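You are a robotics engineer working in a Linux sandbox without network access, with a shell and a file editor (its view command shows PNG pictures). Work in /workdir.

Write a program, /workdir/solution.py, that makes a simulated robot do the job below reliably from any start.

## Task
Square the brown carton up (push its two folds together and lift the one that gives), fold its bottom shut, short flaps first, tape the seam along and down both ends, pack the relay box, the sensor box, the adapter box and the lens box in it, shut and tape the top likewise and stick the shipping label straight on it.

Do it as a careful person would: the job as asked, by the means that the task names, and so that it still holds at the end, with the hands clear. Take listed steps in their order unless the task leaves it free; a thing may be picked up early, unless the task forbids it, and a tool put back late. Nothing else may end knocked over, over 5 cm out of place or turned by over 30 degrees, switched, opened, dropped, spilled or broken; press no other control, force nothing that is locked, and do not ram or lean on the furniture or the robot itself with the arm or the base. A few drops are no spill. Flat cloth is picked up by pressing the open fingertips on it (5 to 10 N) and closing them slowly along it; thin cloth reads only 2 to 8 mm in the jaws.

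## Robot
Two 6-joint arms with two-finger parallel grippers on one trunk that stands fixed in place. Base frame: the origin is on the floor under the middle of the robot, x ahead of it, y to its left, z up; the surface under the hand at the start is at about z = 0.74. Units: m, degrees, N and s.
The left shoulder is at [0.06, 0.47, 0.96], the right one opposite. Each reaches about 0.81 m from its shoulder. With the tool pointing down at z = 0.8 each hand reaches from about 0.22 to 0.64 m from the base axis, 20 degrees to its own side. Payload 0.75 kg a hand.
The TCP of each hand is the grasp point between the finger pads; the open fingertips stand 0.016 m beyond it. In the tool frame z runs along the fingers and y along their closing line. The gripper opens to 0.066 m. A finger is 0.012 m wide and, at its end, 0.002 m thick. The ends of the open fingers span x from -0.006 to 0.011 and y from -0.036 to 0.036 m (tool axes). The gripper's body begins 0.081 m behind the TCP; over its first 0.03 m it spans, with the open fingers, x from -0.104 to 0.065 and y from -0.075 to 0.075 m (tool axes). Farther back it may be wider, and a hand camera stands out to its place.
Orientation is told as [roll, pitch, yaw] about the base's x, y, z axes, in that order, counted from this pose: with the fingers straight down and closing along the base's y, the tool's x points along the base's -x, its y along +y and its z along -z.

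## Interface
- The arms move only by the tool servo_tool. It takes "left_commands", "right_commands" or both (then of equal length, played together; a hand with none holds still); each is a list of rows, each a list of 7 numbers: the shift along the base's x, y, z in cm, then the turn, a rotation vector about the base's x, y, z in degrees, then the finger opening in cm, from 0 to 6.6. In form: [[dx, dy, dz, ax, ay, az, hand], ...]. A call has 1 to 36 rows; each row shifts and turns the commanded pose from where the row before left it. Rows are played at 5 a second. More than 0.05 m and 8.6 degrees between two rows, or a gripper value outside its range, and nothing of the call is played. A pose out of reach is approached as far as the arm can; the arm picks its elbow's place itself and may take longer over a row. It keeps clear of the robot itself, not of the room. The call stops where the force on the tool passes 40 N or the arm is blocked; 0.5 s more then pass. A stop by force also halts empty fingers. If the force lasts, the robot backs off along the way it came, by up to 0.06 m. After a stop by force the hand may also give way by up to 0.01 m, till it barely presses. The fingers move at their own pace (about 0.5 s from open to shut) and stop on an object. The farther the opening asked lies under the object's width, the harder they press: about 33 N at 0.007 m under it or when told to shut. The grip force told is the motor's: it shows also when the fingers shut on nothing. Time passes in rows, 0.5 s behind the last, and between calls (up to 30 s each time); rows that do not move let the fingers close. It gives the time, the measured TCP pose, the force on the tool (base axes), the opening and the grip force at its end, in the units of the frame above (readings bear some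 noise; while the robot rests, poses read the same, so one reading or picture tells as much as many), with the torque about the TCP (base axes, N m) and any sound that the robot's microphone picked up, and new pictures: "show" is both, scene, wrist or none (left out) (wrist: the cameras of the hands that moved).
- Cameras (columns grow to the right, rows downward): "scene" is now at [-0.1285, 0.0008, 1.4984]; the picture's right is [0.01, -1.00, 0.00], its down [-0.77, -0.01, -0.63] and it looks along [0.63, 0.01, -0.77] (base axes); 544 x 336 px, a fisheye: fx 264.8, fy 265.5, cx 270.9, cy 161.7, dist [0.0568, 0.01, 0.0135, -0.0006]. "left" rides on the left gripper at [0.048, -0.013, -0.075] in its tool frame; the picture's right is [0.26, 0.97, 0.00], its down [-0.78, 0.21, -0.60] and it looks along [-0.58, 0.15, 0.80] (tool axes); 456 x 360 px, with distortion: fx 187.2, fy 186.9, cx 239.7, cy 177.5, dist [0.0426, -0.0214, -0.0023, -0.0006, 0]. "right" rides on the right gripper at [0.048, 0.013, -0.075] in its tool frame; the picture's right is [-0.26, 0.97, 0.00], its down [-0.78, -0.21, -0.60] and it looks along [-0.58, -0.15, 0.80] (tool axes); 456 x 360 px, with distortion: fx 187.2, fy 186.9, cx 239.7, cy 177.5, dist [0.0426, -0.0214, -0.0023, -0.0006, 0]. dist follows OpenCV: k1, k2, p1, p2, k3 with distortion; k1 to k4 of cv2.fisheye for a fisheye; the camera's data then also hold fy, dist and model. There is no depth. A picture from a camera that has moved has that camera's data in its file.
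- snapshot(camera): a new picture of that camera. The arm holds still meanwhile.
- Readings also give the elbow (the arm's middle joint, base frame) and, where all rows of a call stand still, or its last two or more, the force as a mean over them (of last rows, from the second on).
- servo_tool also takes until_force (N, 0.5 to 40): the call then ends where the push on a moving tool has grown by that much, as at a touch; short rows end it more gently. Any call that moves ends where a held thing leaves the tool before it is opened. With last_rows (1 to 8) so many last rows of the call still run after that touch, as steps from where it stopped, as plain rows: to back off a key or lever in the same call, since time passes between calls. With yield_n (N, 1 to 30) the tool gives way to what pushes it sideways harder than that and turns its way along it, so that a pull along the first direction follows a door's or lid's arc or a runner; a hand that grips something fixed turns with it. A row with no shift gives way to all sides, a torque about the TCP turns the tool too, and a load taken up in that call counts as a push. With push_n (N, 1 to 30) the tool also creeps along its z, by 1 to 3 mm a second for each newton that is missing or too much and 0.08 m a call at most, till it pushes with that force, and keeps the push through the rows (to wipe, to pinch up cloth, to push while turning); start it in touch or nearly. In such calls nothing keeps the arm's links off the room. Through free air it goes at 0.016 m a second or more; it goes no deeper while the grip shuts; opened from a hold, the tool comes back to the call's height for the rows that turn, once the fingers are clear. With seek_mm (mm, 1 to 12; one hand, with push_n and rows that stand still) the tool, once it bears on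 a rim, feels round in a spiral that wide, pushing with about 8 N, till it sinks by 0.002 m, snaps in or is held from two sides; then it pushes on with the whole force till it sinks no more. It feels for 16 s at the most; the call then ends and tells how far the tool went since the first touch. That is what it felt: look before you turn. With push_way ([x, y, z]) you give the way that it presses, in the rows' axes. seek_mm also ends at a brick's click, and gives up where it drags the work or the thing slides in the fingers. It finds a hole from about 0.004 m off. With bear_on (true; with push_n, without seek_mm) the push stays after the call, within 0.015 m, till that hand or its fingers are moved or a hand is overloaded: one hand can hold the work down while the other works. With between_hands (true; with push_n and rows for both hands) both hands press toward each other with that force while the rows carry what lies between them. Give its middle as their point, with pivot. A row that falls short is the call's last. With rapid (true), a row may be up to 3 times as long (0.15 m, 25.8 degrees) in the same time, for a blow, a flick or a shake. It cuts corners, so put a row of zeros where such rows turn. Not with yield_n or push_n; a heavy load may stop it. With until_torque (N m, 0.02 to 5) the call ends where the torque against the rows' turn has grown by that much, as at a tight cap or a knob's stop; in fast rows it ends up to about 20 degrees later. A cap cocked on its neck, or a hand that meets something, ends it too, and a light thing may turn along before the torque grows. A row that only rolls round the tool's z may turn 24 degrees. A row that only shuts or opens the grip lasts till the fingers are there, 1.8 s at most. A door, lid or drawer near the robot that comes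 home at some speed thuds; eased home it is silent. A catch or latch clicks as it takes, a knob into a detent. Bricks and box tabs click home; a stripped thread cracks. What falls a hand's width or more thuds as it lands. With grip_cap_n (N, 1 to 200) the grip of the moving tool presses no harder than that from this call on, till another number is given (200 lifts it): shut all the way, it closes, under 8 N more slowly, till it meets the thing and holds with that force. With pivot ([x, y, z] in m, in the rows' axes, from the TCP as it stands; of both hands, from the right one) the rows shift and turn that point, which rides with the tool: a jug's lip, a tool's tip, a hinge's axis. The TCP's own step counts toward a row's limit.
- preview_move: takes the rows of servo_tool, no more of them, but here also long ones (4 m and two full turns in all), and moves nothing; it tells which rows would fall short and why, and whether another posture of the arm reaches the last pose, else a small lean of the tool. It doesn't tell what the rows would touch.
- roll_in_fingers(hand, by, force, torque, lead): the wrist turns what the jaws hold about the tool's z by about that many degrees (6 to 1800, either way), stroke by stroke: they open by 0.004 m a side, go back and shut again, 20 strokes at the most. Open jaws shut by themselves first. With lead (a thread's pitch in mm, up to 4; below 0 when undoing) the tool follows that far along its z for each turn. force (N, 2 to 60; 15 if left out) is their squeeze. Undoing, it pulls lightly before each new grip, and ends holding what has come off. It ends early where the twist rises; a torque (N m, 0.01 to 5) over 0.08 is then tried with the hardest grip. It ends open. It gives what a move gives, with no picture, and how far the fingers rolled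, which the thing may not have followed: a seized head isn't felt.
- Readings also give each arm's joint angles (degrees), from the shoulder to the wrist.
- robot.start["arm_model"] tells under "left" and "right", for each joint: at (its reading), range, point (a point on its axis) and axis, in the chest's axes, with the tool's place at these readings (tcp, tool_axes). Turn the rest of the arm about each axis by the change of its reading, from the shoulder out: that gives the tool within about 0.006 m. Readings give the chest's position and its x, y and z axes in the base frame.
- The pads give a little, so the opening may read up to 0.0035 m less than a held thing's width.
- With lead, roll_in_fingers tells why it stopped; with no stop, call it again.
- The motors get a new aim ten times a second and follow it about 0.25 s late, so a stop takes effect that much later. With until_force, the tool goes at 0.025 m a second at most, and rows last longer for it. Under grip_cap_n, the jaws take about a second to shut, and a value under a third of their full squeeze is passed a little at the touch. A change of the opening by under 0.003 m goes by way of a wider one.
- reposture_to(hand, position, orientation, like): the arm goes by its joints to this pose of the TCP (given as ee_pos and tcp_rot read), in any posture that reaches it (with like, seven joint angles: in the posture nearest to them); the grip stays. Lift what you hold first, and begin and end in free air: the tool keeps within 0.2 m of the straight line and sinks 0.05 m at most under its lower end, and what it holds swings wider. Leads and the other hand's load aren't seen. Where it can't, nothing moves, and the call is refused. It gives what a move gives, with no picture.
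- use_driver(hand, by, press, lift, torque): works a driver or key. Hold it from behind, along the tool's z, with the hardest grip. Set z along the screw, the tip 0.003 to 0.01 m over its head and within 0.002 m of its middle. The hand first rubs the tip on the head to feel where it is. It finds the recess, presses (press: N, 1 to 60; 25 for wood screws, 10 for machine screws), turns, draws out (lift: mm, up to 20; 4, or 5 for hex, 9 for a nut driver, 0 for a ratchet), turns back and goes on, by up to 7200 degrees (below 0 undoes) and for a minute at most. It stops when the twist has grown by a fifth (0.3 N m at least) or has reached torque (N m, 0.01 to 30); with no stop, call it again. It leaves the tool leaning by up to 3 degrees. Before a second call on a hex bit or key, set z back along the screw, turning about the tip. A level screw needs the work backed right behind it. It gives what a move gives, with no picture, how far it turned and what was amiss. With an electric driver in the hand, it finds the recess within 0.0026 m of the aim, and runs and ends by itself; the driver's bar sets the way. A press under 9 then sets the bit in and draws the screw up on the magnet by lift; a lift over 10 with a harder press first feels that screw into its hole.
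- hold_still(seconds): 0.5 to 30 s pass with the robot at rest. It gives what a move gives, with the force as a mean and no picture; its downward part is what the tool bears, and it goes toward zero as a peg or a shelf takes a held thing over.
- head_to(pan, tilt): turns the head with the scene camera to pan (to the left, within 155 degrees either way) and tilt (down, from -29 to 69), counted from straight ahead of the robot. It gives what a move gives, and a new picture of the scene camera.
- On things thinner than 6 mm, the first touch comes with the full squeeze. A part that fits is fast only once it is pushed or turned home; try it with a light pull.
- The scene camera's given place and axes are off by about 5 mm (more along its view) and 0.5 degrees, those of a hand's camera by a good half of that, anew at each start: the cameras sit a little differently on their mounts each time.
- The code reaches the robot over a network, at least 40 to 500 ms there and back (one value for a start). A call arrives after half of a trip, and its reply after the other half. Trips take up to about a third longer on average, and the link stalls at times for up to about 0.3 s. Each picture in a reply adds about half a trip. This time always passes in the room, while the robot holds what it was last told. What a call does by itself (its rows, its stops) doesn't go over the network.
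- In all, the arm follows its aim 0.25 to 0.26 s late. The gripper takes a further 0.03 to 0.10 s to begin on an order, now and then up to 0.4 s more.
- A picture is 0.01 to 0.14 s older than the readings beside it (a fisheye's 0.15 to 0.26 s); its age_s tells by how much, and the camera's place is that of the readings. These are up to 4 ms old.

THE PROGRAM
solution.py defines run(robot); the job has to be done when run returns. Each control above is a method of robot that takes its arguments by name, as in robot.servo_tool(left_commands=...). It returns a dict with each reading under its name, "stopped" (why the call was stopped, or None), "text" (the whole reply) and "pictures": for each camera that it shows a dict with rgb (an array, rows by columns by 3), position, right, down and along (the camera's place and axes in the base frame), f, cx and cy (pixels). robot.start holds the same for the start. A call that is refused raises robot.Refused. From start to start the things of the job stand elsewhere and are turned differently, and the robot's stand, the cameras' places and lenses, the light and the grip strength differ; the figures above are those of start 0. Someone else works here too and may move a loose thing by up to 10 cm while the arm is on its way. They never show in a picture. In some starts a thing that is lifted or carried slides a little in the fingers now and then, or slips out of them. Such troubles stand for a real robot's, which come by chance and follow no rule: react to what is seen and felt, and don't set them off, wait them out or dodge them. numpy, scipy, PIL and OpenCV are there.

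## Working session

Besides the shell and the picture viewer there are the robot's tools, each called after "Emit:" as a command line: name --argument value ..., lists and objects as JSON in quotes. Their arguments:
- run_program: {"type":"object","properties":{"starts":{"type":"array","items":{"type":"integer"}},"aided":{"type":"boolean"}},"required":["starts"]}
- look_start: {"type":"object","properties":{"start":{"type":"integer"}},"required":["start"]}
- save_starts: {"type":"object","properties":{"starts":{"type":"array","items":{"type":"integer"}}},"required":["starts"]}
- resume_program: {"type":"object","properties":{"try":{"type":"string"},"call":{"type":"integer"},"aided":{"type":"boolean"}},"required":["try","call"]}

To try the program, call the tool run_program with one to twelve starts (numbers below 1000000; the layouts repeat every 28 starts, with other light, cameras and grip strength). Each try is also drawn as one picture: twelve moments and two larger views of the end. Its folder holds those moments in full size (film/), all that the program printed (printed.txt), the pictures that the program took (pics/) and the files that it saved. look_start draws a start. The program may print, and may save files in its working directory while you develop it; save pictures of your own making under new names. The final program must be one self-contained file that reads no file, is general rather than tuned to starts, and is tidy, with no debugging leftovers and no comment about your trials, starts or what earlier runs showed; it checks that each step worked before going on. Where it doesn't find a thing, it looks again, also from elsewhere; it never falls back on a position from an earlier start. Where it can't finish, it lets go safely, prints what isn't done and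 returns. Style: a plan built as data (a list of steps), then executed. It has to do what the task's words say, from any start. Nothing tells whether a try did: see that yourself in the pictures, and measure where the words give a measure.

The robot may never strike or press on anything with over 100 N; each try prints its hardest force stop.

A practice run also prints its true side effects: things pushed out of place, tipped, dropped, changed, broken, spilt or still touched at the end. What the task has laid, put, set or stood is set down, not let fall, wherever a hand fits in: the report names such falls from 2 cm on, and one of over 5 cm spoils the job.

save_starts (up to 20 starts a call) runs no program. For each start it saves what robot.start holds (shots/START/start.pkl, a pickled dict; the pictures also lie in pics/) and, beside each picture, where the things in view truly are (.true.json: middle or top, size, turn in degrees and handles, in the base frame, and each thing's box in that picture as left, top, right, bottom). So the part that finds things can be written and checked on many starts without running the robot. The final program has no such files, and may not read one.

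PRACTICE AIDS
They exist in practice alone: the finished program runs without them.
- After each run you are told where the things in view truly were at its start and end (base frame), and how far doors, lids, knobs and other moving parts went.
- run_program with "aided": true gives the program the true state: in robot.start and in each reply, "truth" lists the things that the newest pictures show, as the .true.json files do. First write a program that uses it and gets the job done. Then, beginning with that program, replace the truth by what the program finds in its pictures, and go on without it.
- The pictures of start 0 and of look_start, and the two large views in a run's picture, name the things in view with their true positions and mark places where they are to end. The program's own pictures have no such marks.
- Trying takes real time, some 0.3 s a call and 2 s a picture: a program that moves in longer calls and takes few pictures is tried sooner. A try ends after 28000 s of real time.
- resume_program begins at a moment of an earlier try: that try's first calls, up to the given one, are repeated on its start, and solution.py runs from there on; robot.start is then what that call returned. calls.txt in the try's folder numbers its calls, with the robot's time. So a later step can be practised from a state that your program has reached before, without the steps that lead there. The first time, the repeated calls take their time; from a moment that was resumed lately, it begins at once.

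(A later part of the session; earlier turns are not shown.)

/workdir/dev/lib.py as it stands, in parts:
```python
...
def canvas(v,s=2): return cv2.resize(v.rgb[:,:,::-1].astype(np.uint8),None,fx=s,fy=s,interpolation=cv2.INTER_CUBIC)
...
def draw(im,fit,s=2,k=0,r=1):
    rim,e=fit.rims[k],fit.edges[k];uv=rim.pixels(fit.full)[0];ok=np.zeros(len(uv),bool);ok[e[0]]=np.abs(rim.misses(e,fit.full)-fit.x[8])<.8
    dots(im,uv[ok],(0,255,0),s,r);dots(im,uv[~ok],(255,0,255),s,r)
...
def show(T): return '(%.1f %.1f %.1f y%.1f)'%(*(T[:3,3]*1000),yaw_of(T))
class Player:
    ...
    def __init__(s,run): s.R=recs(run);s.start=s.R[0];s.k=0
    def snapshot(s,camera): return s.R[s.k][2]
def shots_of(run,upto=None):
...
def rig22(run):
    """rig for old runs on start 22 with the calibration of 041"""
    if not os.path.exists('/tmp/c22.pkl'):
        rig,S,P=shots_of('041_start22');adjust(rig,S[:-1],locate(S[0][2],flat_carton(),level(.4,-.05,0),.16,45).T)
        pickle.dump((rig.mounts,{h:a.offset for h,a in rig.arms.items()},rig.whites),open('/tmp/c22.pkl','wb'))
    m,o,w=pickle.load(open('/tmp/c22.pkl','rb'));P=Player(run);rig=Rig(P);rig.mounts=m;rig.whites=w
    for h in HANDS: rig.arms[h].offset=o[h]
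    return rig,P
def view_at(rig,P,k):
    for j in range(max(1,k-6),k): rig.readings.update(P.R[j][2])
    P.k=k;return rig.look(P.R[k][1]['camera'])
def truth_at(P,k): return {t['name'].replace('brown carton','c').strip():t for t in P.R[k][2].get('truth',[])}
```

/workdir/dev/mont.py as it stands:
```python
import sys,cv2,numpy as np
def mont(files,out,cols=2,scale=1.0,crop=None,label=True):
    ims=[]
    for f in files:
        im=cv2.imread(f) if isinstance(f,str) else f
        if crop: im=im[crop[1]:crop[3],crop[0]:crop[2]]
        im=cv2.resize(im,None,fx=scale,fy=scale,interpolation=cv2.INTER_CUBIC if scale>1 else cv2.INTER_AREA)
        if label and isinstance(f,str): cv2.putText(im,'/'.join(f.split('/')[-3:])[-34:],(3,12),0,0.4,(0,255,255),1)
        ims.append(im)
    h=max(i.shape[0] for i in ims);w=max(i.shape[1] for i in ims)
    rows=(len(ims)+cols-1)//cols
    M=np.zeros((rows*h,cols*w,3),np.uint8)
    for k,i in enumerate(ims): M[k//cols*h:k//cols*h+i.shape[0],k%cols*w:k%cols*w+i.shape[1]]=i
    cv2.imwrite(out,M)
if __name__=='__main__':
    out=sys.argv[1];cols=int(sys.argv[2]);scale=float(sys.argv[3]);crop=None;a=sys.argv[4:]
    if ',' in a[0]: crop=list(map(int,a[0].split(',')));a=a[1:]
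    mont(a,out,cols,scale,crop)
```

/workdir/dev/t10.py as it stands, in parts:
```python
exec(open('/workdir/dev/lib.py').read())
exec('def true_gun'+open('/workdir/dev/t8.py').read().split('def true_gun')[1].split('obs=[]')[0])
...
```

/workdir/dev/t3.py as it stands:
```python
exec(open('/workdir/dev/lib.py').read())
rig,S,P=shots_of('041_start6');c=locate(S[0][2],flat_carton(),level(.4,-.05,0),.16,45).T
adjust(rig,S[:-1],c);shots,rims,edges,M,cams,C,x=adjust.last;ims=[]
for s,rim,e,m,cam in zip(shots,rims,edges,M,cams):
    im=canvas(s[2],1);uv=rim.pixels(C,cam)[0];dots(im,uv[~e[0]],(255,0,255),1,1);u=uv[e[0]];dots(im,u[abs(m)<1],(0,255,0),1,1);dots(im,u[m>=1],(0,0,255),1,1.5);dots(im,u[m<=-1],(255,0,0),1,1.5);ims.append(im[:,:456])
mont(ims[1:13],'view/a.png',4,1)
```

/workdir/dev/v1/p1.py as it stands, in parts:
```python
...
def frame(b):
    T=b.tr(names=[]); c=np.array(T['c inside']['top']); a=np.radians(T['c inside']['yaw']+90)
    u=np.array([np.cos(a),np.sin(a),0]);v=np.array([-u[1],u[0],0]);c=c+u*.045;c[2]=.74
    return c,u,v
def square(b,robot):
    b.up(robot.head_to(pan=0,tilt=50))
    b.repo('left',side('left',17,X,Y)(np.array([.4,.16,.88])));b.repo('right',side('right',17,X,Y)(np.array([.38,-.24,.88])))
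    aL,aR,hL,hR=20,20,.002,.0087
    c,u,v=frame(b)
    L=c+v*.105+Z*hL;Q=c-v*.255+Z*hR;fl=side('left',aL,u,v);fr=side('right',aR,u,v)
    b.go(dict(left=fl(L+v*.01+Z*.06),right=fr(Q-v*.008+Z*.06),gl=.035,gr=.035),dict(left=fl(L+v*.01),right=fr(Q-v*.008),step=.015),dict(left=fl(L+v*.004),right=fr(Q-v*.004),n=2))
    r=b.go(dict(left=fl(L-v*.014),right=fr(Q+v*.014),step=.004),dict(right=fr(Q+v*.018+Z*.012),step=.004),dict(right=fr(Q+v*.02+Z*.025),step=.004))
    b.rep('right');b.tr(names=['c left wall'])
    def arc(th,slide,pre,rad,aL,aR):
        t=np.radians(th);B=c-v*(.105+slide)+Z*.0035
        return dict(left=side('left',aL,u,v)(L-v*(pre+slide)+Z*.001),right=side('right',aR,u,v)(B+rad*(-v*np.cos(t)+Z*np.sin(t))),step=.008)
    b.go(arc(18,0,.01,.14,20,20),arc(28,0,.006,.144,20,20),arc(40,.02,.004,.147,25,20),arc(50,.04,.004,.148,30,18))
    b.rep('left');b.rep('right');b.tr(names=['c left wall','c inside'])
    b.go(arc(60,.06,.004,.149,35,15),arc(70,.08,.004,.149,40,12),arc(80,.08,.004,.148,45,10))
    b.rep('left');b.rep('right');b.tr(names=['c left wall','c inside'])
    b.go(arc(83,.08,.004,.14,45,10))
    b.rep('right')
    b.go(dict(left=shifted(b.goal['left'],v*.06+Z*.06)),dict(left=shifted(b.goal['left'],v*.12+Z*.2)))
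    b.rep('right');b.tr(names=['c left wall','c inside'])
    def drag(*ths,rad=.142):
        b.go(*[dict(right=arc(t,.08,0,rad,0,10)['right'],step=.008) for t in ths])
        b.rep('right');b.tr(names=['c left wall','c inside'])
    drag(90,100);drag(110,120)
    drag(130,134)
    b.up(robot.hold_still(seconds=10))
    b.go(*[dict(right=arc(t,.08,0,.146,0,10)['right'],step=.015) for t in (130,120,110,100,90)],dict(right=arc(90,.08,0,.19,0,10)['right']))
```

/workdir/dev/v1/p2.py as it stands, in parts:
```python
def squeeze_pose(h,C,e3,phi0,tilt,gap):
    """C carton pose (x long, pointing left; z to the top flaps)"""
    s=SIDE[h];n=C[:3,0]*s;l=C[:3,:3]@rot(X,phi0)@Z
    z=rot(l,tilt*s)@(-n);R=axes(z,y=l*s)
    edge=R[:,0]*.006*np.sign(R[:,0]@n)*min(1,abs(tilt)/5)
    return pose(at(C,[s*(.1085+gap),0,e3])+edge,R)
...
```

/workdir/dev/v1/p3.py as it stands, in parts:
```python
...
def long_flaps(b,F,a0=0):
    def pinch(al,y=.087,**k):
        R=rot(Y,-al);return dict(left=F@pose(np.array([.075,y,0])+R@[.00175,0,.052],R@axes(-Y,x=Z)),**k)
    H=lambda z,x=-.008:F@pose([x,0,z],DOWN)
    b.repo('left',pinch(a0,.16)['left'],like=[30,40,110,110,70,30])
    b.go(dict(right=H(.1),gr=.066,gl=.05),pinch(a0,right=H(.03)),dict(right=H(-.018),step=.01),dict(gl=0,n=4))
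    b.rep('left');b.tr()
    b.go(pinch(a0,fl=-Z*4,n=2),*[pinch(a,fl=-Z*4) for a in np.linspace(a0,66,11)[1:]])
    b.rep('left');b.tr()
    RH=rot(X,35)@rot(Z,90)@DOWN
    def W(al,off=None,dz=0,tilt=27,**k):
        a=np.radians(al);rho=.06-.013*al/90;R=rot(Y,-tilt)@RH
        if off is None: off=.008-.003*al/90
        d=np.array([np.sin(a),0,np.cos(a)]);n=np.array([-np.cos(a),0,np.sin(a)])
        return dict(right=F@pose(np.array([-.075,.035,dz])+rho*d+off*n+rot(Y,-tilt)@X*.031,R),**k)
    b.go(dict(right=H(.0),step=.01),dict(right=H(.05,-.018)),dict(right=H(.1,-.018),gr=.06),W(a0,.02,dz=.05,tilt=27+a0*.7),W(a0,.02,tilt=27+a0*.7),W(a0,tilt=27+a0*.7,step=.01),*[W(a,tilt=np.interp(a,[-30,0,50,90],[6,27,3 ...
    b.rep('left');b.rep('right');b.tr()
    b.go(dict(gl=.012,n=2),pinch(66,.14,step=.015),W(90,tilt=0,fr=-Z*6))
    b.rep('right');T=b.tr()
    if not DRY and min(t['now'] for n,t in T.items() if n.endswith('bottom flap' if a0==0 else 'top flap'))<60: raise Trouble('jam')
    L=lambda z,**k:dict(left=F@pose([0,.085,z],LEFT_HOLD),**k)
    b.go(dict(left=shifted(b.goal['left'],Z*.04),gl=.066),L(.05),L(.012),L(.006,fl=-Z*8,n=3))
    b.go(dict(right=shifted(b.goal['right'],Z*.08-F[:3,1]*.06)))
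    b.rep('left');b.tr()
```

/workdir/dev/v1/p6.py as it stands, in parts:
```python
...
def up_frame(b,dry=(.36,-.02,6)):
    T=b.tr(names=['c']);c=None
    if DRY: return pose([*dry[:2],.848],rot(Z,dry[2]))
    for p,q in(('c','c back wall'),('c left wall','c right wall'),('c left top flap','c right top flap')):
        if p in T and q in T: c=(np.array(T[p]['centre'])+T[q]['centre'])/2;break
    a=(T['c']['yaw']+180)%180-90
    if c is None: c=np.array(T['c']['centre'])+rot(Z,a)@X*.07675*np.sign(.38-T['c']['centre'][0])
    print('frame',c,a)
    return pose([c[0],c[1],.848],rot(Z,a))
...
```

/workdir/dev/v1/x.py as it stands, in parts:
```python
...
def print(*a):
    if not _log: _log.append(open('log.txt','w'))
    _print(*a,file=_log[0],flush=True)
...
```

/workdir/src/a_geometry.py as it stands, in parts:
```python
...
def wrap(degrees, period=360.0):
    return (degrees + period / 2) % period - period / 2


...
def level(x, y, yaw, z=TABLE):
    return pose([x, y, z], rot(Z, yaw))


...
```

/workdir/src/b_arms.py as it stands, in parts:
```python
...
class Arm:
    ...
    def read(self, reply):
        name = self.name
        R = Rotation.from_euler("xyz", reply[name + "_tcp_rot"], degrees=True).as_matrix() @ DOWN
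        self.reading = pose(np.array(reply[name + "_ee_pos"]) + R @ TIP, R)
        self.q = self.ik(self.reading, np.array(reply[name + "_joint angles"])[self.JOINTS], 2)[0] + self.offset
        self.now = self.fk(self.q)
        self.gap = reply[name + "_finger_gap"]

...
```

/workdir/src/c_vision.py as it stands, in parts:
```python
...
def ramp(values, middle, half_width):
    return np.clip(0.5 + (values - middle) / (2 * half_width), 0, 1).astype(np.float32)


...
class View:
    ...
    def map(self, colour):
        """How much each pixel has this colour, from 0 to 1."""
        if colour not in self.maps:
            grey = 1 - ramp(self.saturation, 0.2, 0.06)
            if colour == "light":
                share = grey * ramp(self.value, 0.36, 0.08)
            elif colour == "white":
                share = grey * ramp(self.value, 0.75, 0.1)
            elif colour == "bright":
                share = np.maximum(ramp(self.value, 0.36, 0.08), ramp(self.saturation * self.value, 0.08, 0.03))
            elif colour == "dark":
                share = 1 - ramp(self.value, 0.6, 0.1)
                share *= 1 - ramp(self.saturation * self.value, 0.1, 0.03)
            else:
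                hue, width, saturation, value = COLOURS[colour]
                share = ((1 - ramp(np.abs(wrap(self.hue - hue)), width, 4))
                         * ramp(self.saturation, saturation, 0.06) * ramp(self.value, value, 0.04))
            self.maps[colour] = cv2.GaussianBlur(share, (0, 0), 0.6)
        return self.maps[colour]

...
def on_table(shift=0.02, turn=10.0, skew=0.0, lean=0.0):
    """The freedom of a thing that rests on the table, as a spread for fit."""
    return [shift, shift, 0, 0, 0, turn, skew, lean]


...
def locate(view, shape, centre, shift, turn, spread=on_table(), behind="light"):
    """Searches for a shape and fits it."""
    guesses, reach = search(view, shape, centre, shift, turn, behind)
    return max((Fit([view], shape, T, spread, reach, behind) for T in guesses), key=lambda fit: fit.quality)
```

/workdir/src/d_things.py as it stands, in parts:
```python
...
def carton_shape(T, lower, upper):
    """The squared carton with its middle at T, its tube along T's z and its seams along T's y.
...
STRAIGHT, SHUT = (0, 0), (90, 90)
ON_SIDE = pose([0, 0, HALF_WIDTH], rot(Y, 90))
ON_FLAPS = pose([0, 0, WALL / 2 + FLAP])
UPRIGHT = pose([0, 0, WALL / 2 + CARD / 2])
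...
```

View /workdir/view/a.png

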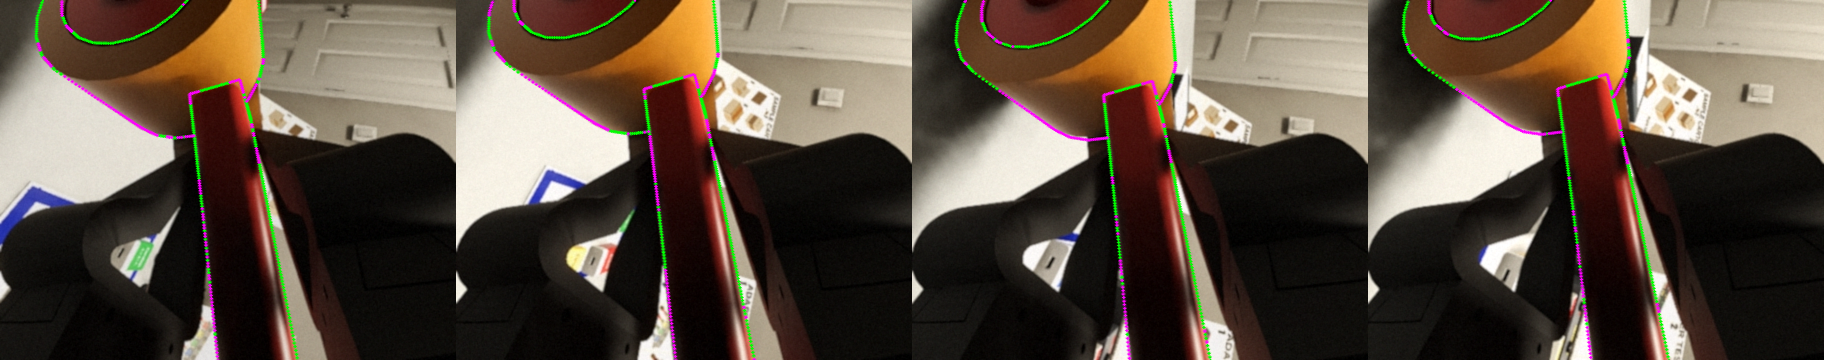

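```bash
cd /workdir; cat > dev/t11.py <<'E'
exec(open('/workdir/dev/lib.py').read())
rig,P=rig22('040');ims=[]
def centre(T):
    for p,q in(('c','c back wall'),('c left wall','c right wall')):
        if p in T and q in T: return (np.array(T[p]['centre'])+T[q]['centre'])/2
    if 'c inside' in T: return np.array(T['c inside']['top'])
for k in range(1,len(P.R)):
    if P.R[k][0]!='snapshot' or P.R[k][1]['camera']!='scene': continue
    T=truth_at(P,k);a={n[2:].replace(' bottom flap','B').replace(' top flap','T'):round(t['now']) for n,t in T.items() if 'now' in t}
    if len(sys.argv)<2: print(k,centre(T),a);continue
    if str(k) not in sys.argv: continue
    if k<25: S=carton_shape(ON_SIDE,STRAIGHT,STRAIGHT)
    elif k<43: S=carton_shape(ON_FLAPS,STRAIGHT,(0,80 if k>40 else 0))
    elif k<140: S=carton_shape(ON_FLAPS,STRAIGHT,SHUT)
    elif k<147: S=carton_shape(UPRIGHT,SHUT,STRAIGHT)
    elif k<225: S=carton_shape(UPRIGHT,SHUT,(-26,0))
    else: S=carton_shape(UPRIGHT,SHUT,SHUT)
    v=view_at(rig,P,k);t0=time.time();c=centre(T);y=(T.get('c') or T['c inside'])['yaw']+90
    y=wrap(y,180) if abs(wrap(y,180))<45 else y
    f=locate(v,S,level(.38,-.03 if k<310 else .05,round(y/90)*90+8),.06,15,on_table(skew=2*(k>25),lean=5*(k<25)))
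    print(k,'q%.2f'%f.quality,f.count,show(f.T),'skew %.1f lean %.1f sw %.1f'%(f.skew,f.lean,f.x[8]),'true',c,y,a.get('left wall'),round(time.time()-t0,1))
    im=canvas(v,3);draw(im,f,3);im=im[330:780,480:1000].copy();cv2.putText(im,str(k),(3,14),0,.5,(0,255,255));ims.append(im)
if ims: mont(ims,'view/a.png',4,.8)
E
python3 dev/t11.py | awk 'NR%1==0{print $1}' | tr '\n' ' '; python3 dev/t11.py 23 32 42 55 64 88 94 100 135 145 146 160 175 200 210 211 212 213 214 215 216 217 218
```

```text
4 7 9 11 14 16 18 20 23 27 29 31 32 38 40 42 45 47 50 52 55 56 59 61 63 64 66 68 71 73 75 77 79 81 84 86 88 89 92 94 95 98 100 101 103 105 108 110 112 114 116 118 121 123 125 127 130 132 134 135 140 143 145 146 150 153 154 155 161 163 164 165 171 173 174 180 181 187 188 189 195 197 198 199 205 207 208 214 216 218 221 223 226 228 231 232 235 237 239 240 242 244 247 249 251 253 255 257 260 262 264 266 268 269 272 274 275 278 280 281 283 285 288 290 292 294 296 298 300 303 305 307 309 312 314 316 317 325 328 330 331 335 338 341 344 347 350 353 356 359 23 q0.95 167 (407.9 -56.0 740.0 y-0.5) skew 0.0 lean 2.5 sw -0.2 true [ 0.409  -0.0525  0.8185] -1.0 92 0.7
32 q0.88 161 (364.8 -47.9 740.0 y10.3) skew -0.3 lean 0.0 sw -0.4 true [ 0.3665 -0.0475  0.866 ] 10.0 90 0.7
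42 q0.92 171 (364.9 -45.3 740.0 y10.1) skew -0.9 lean 0.0 sw -0.2 true [ 0.3675 -0.045   0.866 ] 10.0 90 0.7
55 q0.87 110 (371.0 -31.6 740.0 y15.6) skew 0.3 lean 0.0 sw 0.1 true [ 0.3715 -0.031   0.866 ] 14.0 92 0.7
64 q0.89 117 (371.2 -32.0 740.0 y15.3) skew 0.2 lean 0.0 sw 0.1 true [ 0.3715 -0.031   0.866 ] 14.0 92 0.7
88 q0.86 145 (371.6 -30.4 740.0 y15.7) skew 1.1 lean 0.0 sw 0.0 true [ 0.3705 -0.0295  0.866 ] 15.0 92 0.7
94 q0.80 134 (390.1 -50.7 740.0 y100.0) skew -0.2 lean 0.0 sw -0.2 true [ 0.386  -0.0505  0.866 ] 101.0 92 0.7
100 q0.81 129 (385.1 -52.4 740.0 y7.5) skew 1.1 lean 0.0 sw -0.1 true [ 0.383  -0.0515  0.866 ] 5.0 92 0.7
135 q0.87 158 (383.9 -49.8 740.0 y7.5) skew 1.3 lean 0.0 sw -0.0 true [ 0.382 -0.049  0.866] 6.0 92 0.7
145 q0.80 113 (364.2 -20.3 740.0 y7.1) skew -1.8 lean 0.0 sw -0.4 true [ 0.3645 -0.02    0.792 ] 7.0 92 0.6
146 q0.80 112 (364.3 -20.3 740.0 y7.0) skew -1.8 lean 0.0 sw -0.4 true [ 0.3645 -0.02    0.792 ] 7.0 92 0.6
214 q0.59 66 (368.7 -16.1 740.0 y7.4) skew -0.4 lean 0.0 sw -0.3 true [ 0.3685 -0.0165  0.792 ] 8.0 92 0.7
216 q0.60 65 (368.8 -16.1 740.0 y7.3) skew -0.4 lean 0.0 sw -0.3 true [ 0.3685 -0.0165  0.792 ] 8.0 92 0.7
218 q0.58 98 (368.3 -17.8 740.0 y7.7) skew -1.6 lean 0.0 sw -0.3 true [ 0.3675 -0.0165  0.792 ] 8.0 92 0.7
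```

View /workdir/view/a.png

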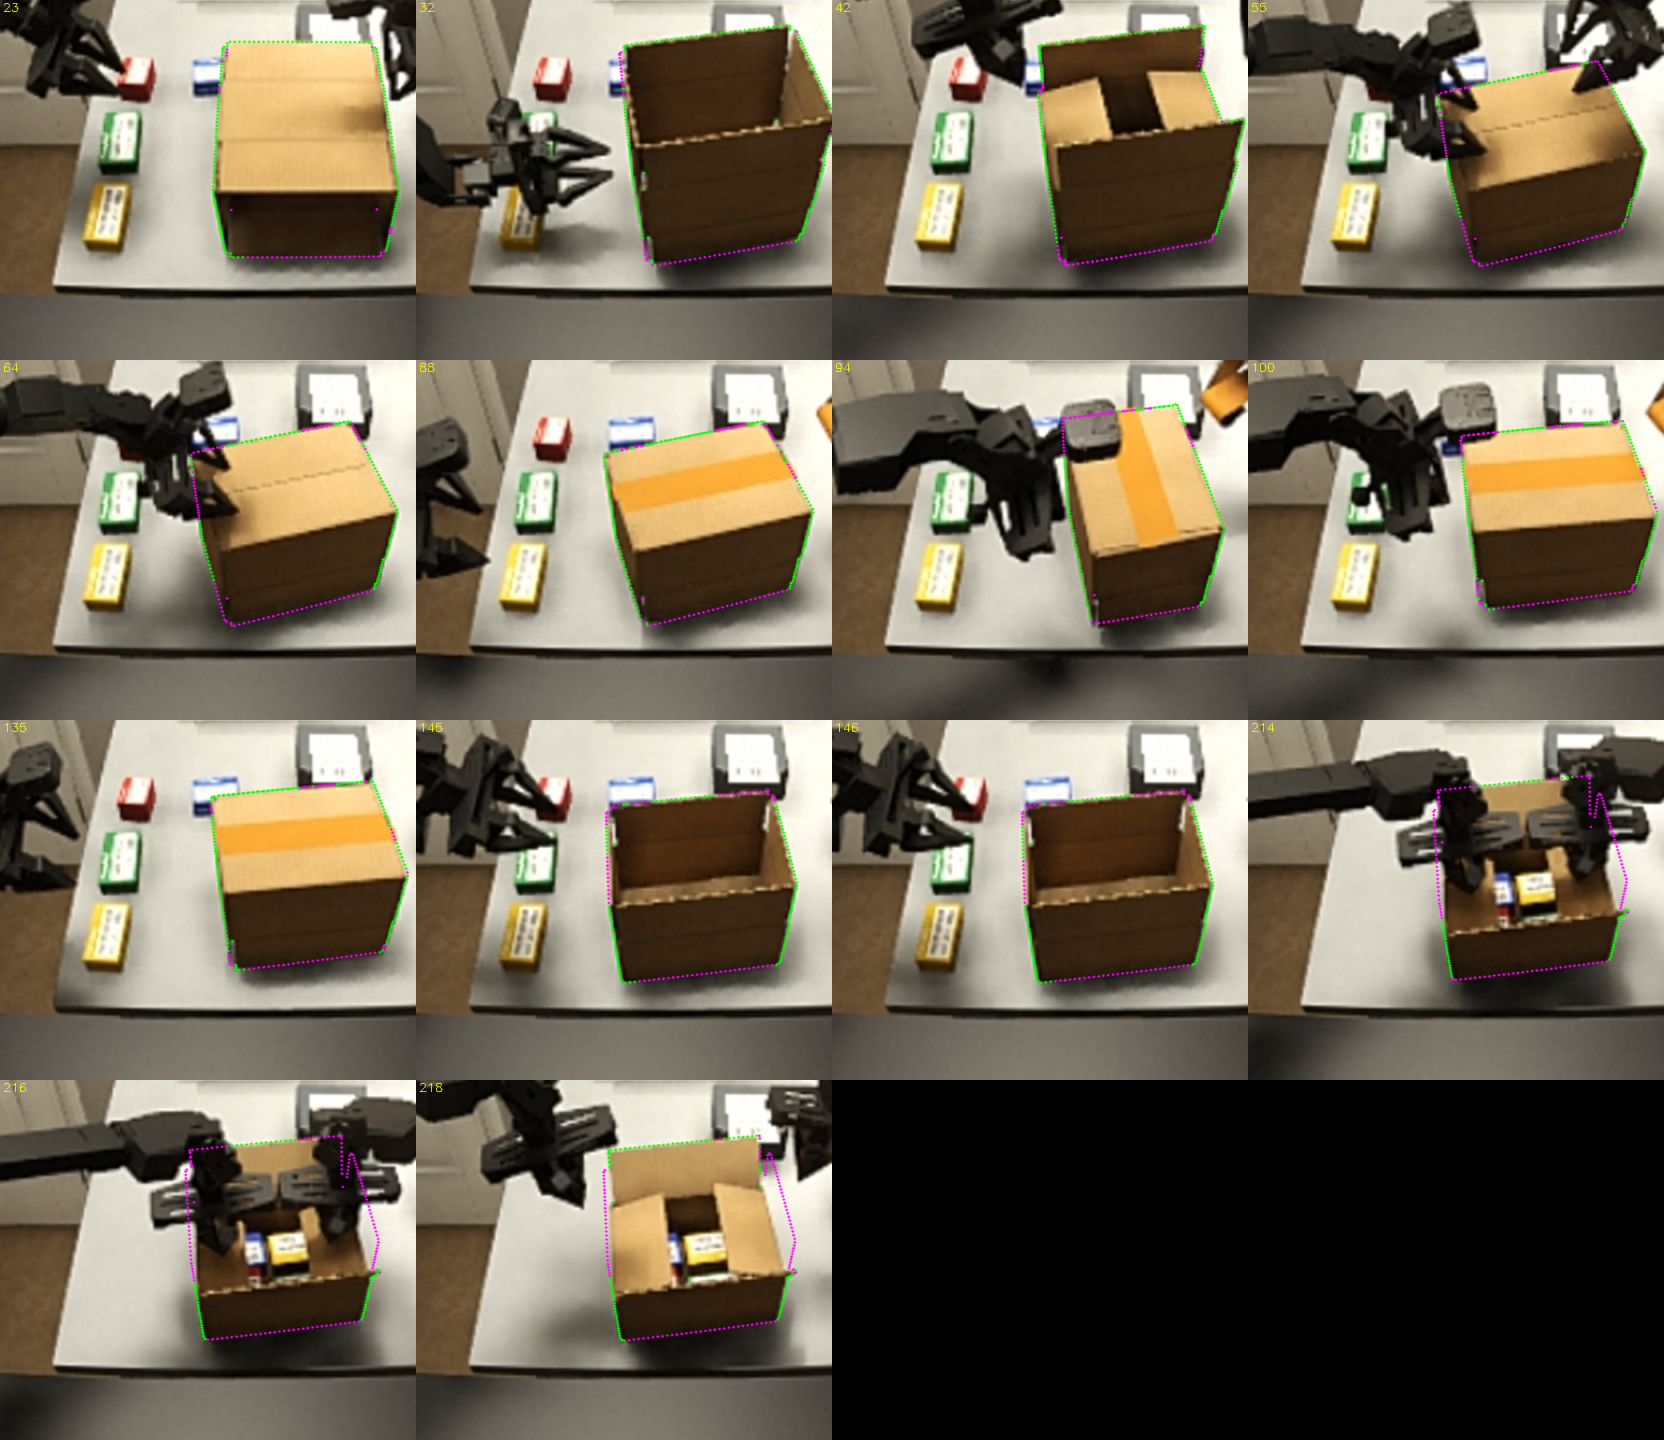

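```bash
cd /workdir; python3 - <<'E'
s=open('src/c_vision.py').read()
s=s.replace("share = grey * ramp(self.value, 0.36, 0.08)","share = grey * (0.6 + 0.4 * ramp(self.value, 0.36, 0.08)) * ramp(self.value, 0.14, 0.04)")
open('src/c_vision.py','w').write(s)
E
python3 dev/t11.py 23 32 42 55 64 68 88 94 100 105 135 145 155 174 208 232 244 262 268 274 280 317 331; python3 dev/t3.py | cut -c1-250 >/dev/null; python3 dev/t5.py | head -7;  python3 dev/t11.py 55 94 174 232 268 274 317 331 >/dev/null
```

```text
23 q0.97 197 (407.5 -56.4 740.0 y-0.6) skew 0.0 lean 2.7 sw -0.2 true [ 0.409  -0.0525  0.8185] -1.0 92 0.6
32 q0.91 182 (365.0 -48.0 740.0 y10.2) skew -0.1 lean 0.0 sw -0.4 true [ 0.3665 -0.0475  0.866 ] 10.0 90 0.6
42 q0.92 189 (365.6 -45.4 740.0 y10.2) skew -0.7 lean 0.0 sw -0.2 true [ 0.3675 -0.045   0.866 ] 10.0 90 0.6
55 q0.85 138 (371.4 -31.7 740.0 y15.6) skew 0.6 lean 0.0 sw -0.0 true [ 0.3715 -0.031   0.866 ] 14.0 92 0.6
64 q0.89 154 (371.0 -32.2 740.0 y15.9) skew 0.1 lean 0.0 sw 0.1 true [ 0.3715 -0.031   0.866 ] 14.0 92 0.6
68 q0.90 157 (371.0 -32.3 740.0 y16.3) skew 0.0 lean 0.0 sw 0.1 true [ 0.3715 -0.031   0.866 ] 14.0 92 0.6
88 q0.84 167 (371.1 -30.5 740.0 y15.9) skew 0.8 lean 0.0 sw 0.1 true [ 0.3705 -0.0295  0.866 ] 15.0 92 0.6
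94 q0.81 145 (387.3 -51.0 740.0 y100.0) skew 1.4 lean 0.0 sw -0.2 true [ 0.386  -0.0505  0.866 ] 101.0 92 0.6
100 q0.79 153 (382.7 -52.1 740.0 y6.7) skew 1.0 lean 0.0 sw 0.1 true [ 0.383  -0.0515  0.866 ] 5.0 92 0.6
105 q0.86 173 (383.7 -52.4 740.0 y6.2) skew 0.7 lean 0.0 sw 0.1 true [ 0.384  -0.0515  0.866 ] 5.0 92 0.6
135 q0.84 175 (382.5 -49.8 740.0 y7.4) skew 0.9 lean 0.0 sw 0.1 true [ 0.382 -0.049  0.866] 6.0 92 0.6
145 q0.78 133 (362.9 -20.3 740.0 y7.3) skew -1.9 lean 0.0 sw -0.4 true [ 0.3645 -0.02    0.792 ] 7.0 92 0.6
155 q0.88 165 (365.8 -17.8 740.0 y8.9) skew -1.2 lean 0.0 sw -0.3 true [ 0.366  -0.0175  0.792 ] 9.0 92 0.6
174 q0.86 144 (364.3 -18.2 740.0 y8.4) skew -1.3 lean 0.0 sw -0.4 true [ 0.3645 -0.018   0.792 ] 9.0 92 0.6
208 q0.87 153 (367.7 -16.8 740.0 y7.5) skew -1.3 lean 0.0 sw -0.4 true [ 0.3685 -0.0165  0.792 ] 8.0 92 0.6
232 q0.97 126 (368.7 -17.6 740.0 y8.7) skew -1.6 lean 0.0 sw -0.1 true [ 0.3695 -0.018   0.792 ] 9.0 92 0.6
244 q0.98 137 (369.3 -18.4 740.0 y8.9) skew -2.3 lean 0.0 sw -0.1 true [ 0.3695 -0.018   0.792 ] 9.0 92 0.6
262 q0.75 105 (368.8 -17.7 740.0 y9.2) skew -2.4 lean 0.0 sw -0.1 true [ 0.3695 -0.017   0.792 ] 9.0 92 0.6
268 q0.98 147 (369.1 -17.5 740.0 y9.1) skew -2.1 lean 0.0 sw -0.1 true [ 0.3695 -0.017   0.792 ] 9.0 92 0.6
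274 q0.74 111 (381.3 -55.4 740.0 y-83.8) skew -0.8 lean 0.0 sw 0.0 true [ 0.3815 -0.055   0.792 ] -84.0 None 0.6
280 q0.90 159 (385.1 -53.8 740.0 y5.2) skew -1.7 lean 0.0 sw -0.1 true [ 0.385 -0.054  0.792] 5.0 92 0.6
317 q0.55 98 (383.1 -38.9 740.0 y5.5) skew 0.4 lean 0.0 sw -0.0 true [ 0.3845 -0.0525  0.792 ] 6.0 92 0.6
331 q0.98 174 (366.6 68.8 740.0 y7.3) skew -1.8 lean 0.0 sw -0.1 true [0.3665 0.07   0.792 ] 8.0 92 0.6
    err [2.4 0.5] 0.17
    err [1.7 2.1] 0.21
    err [ 0.5 -1.6] 0.19
    err [-4.1 -0.6] 0.17
    err [ 1.6 -3.4] 0.22
    err [-0.3  0.3] 0.2
    err [-0.   0.1] 0.22
```

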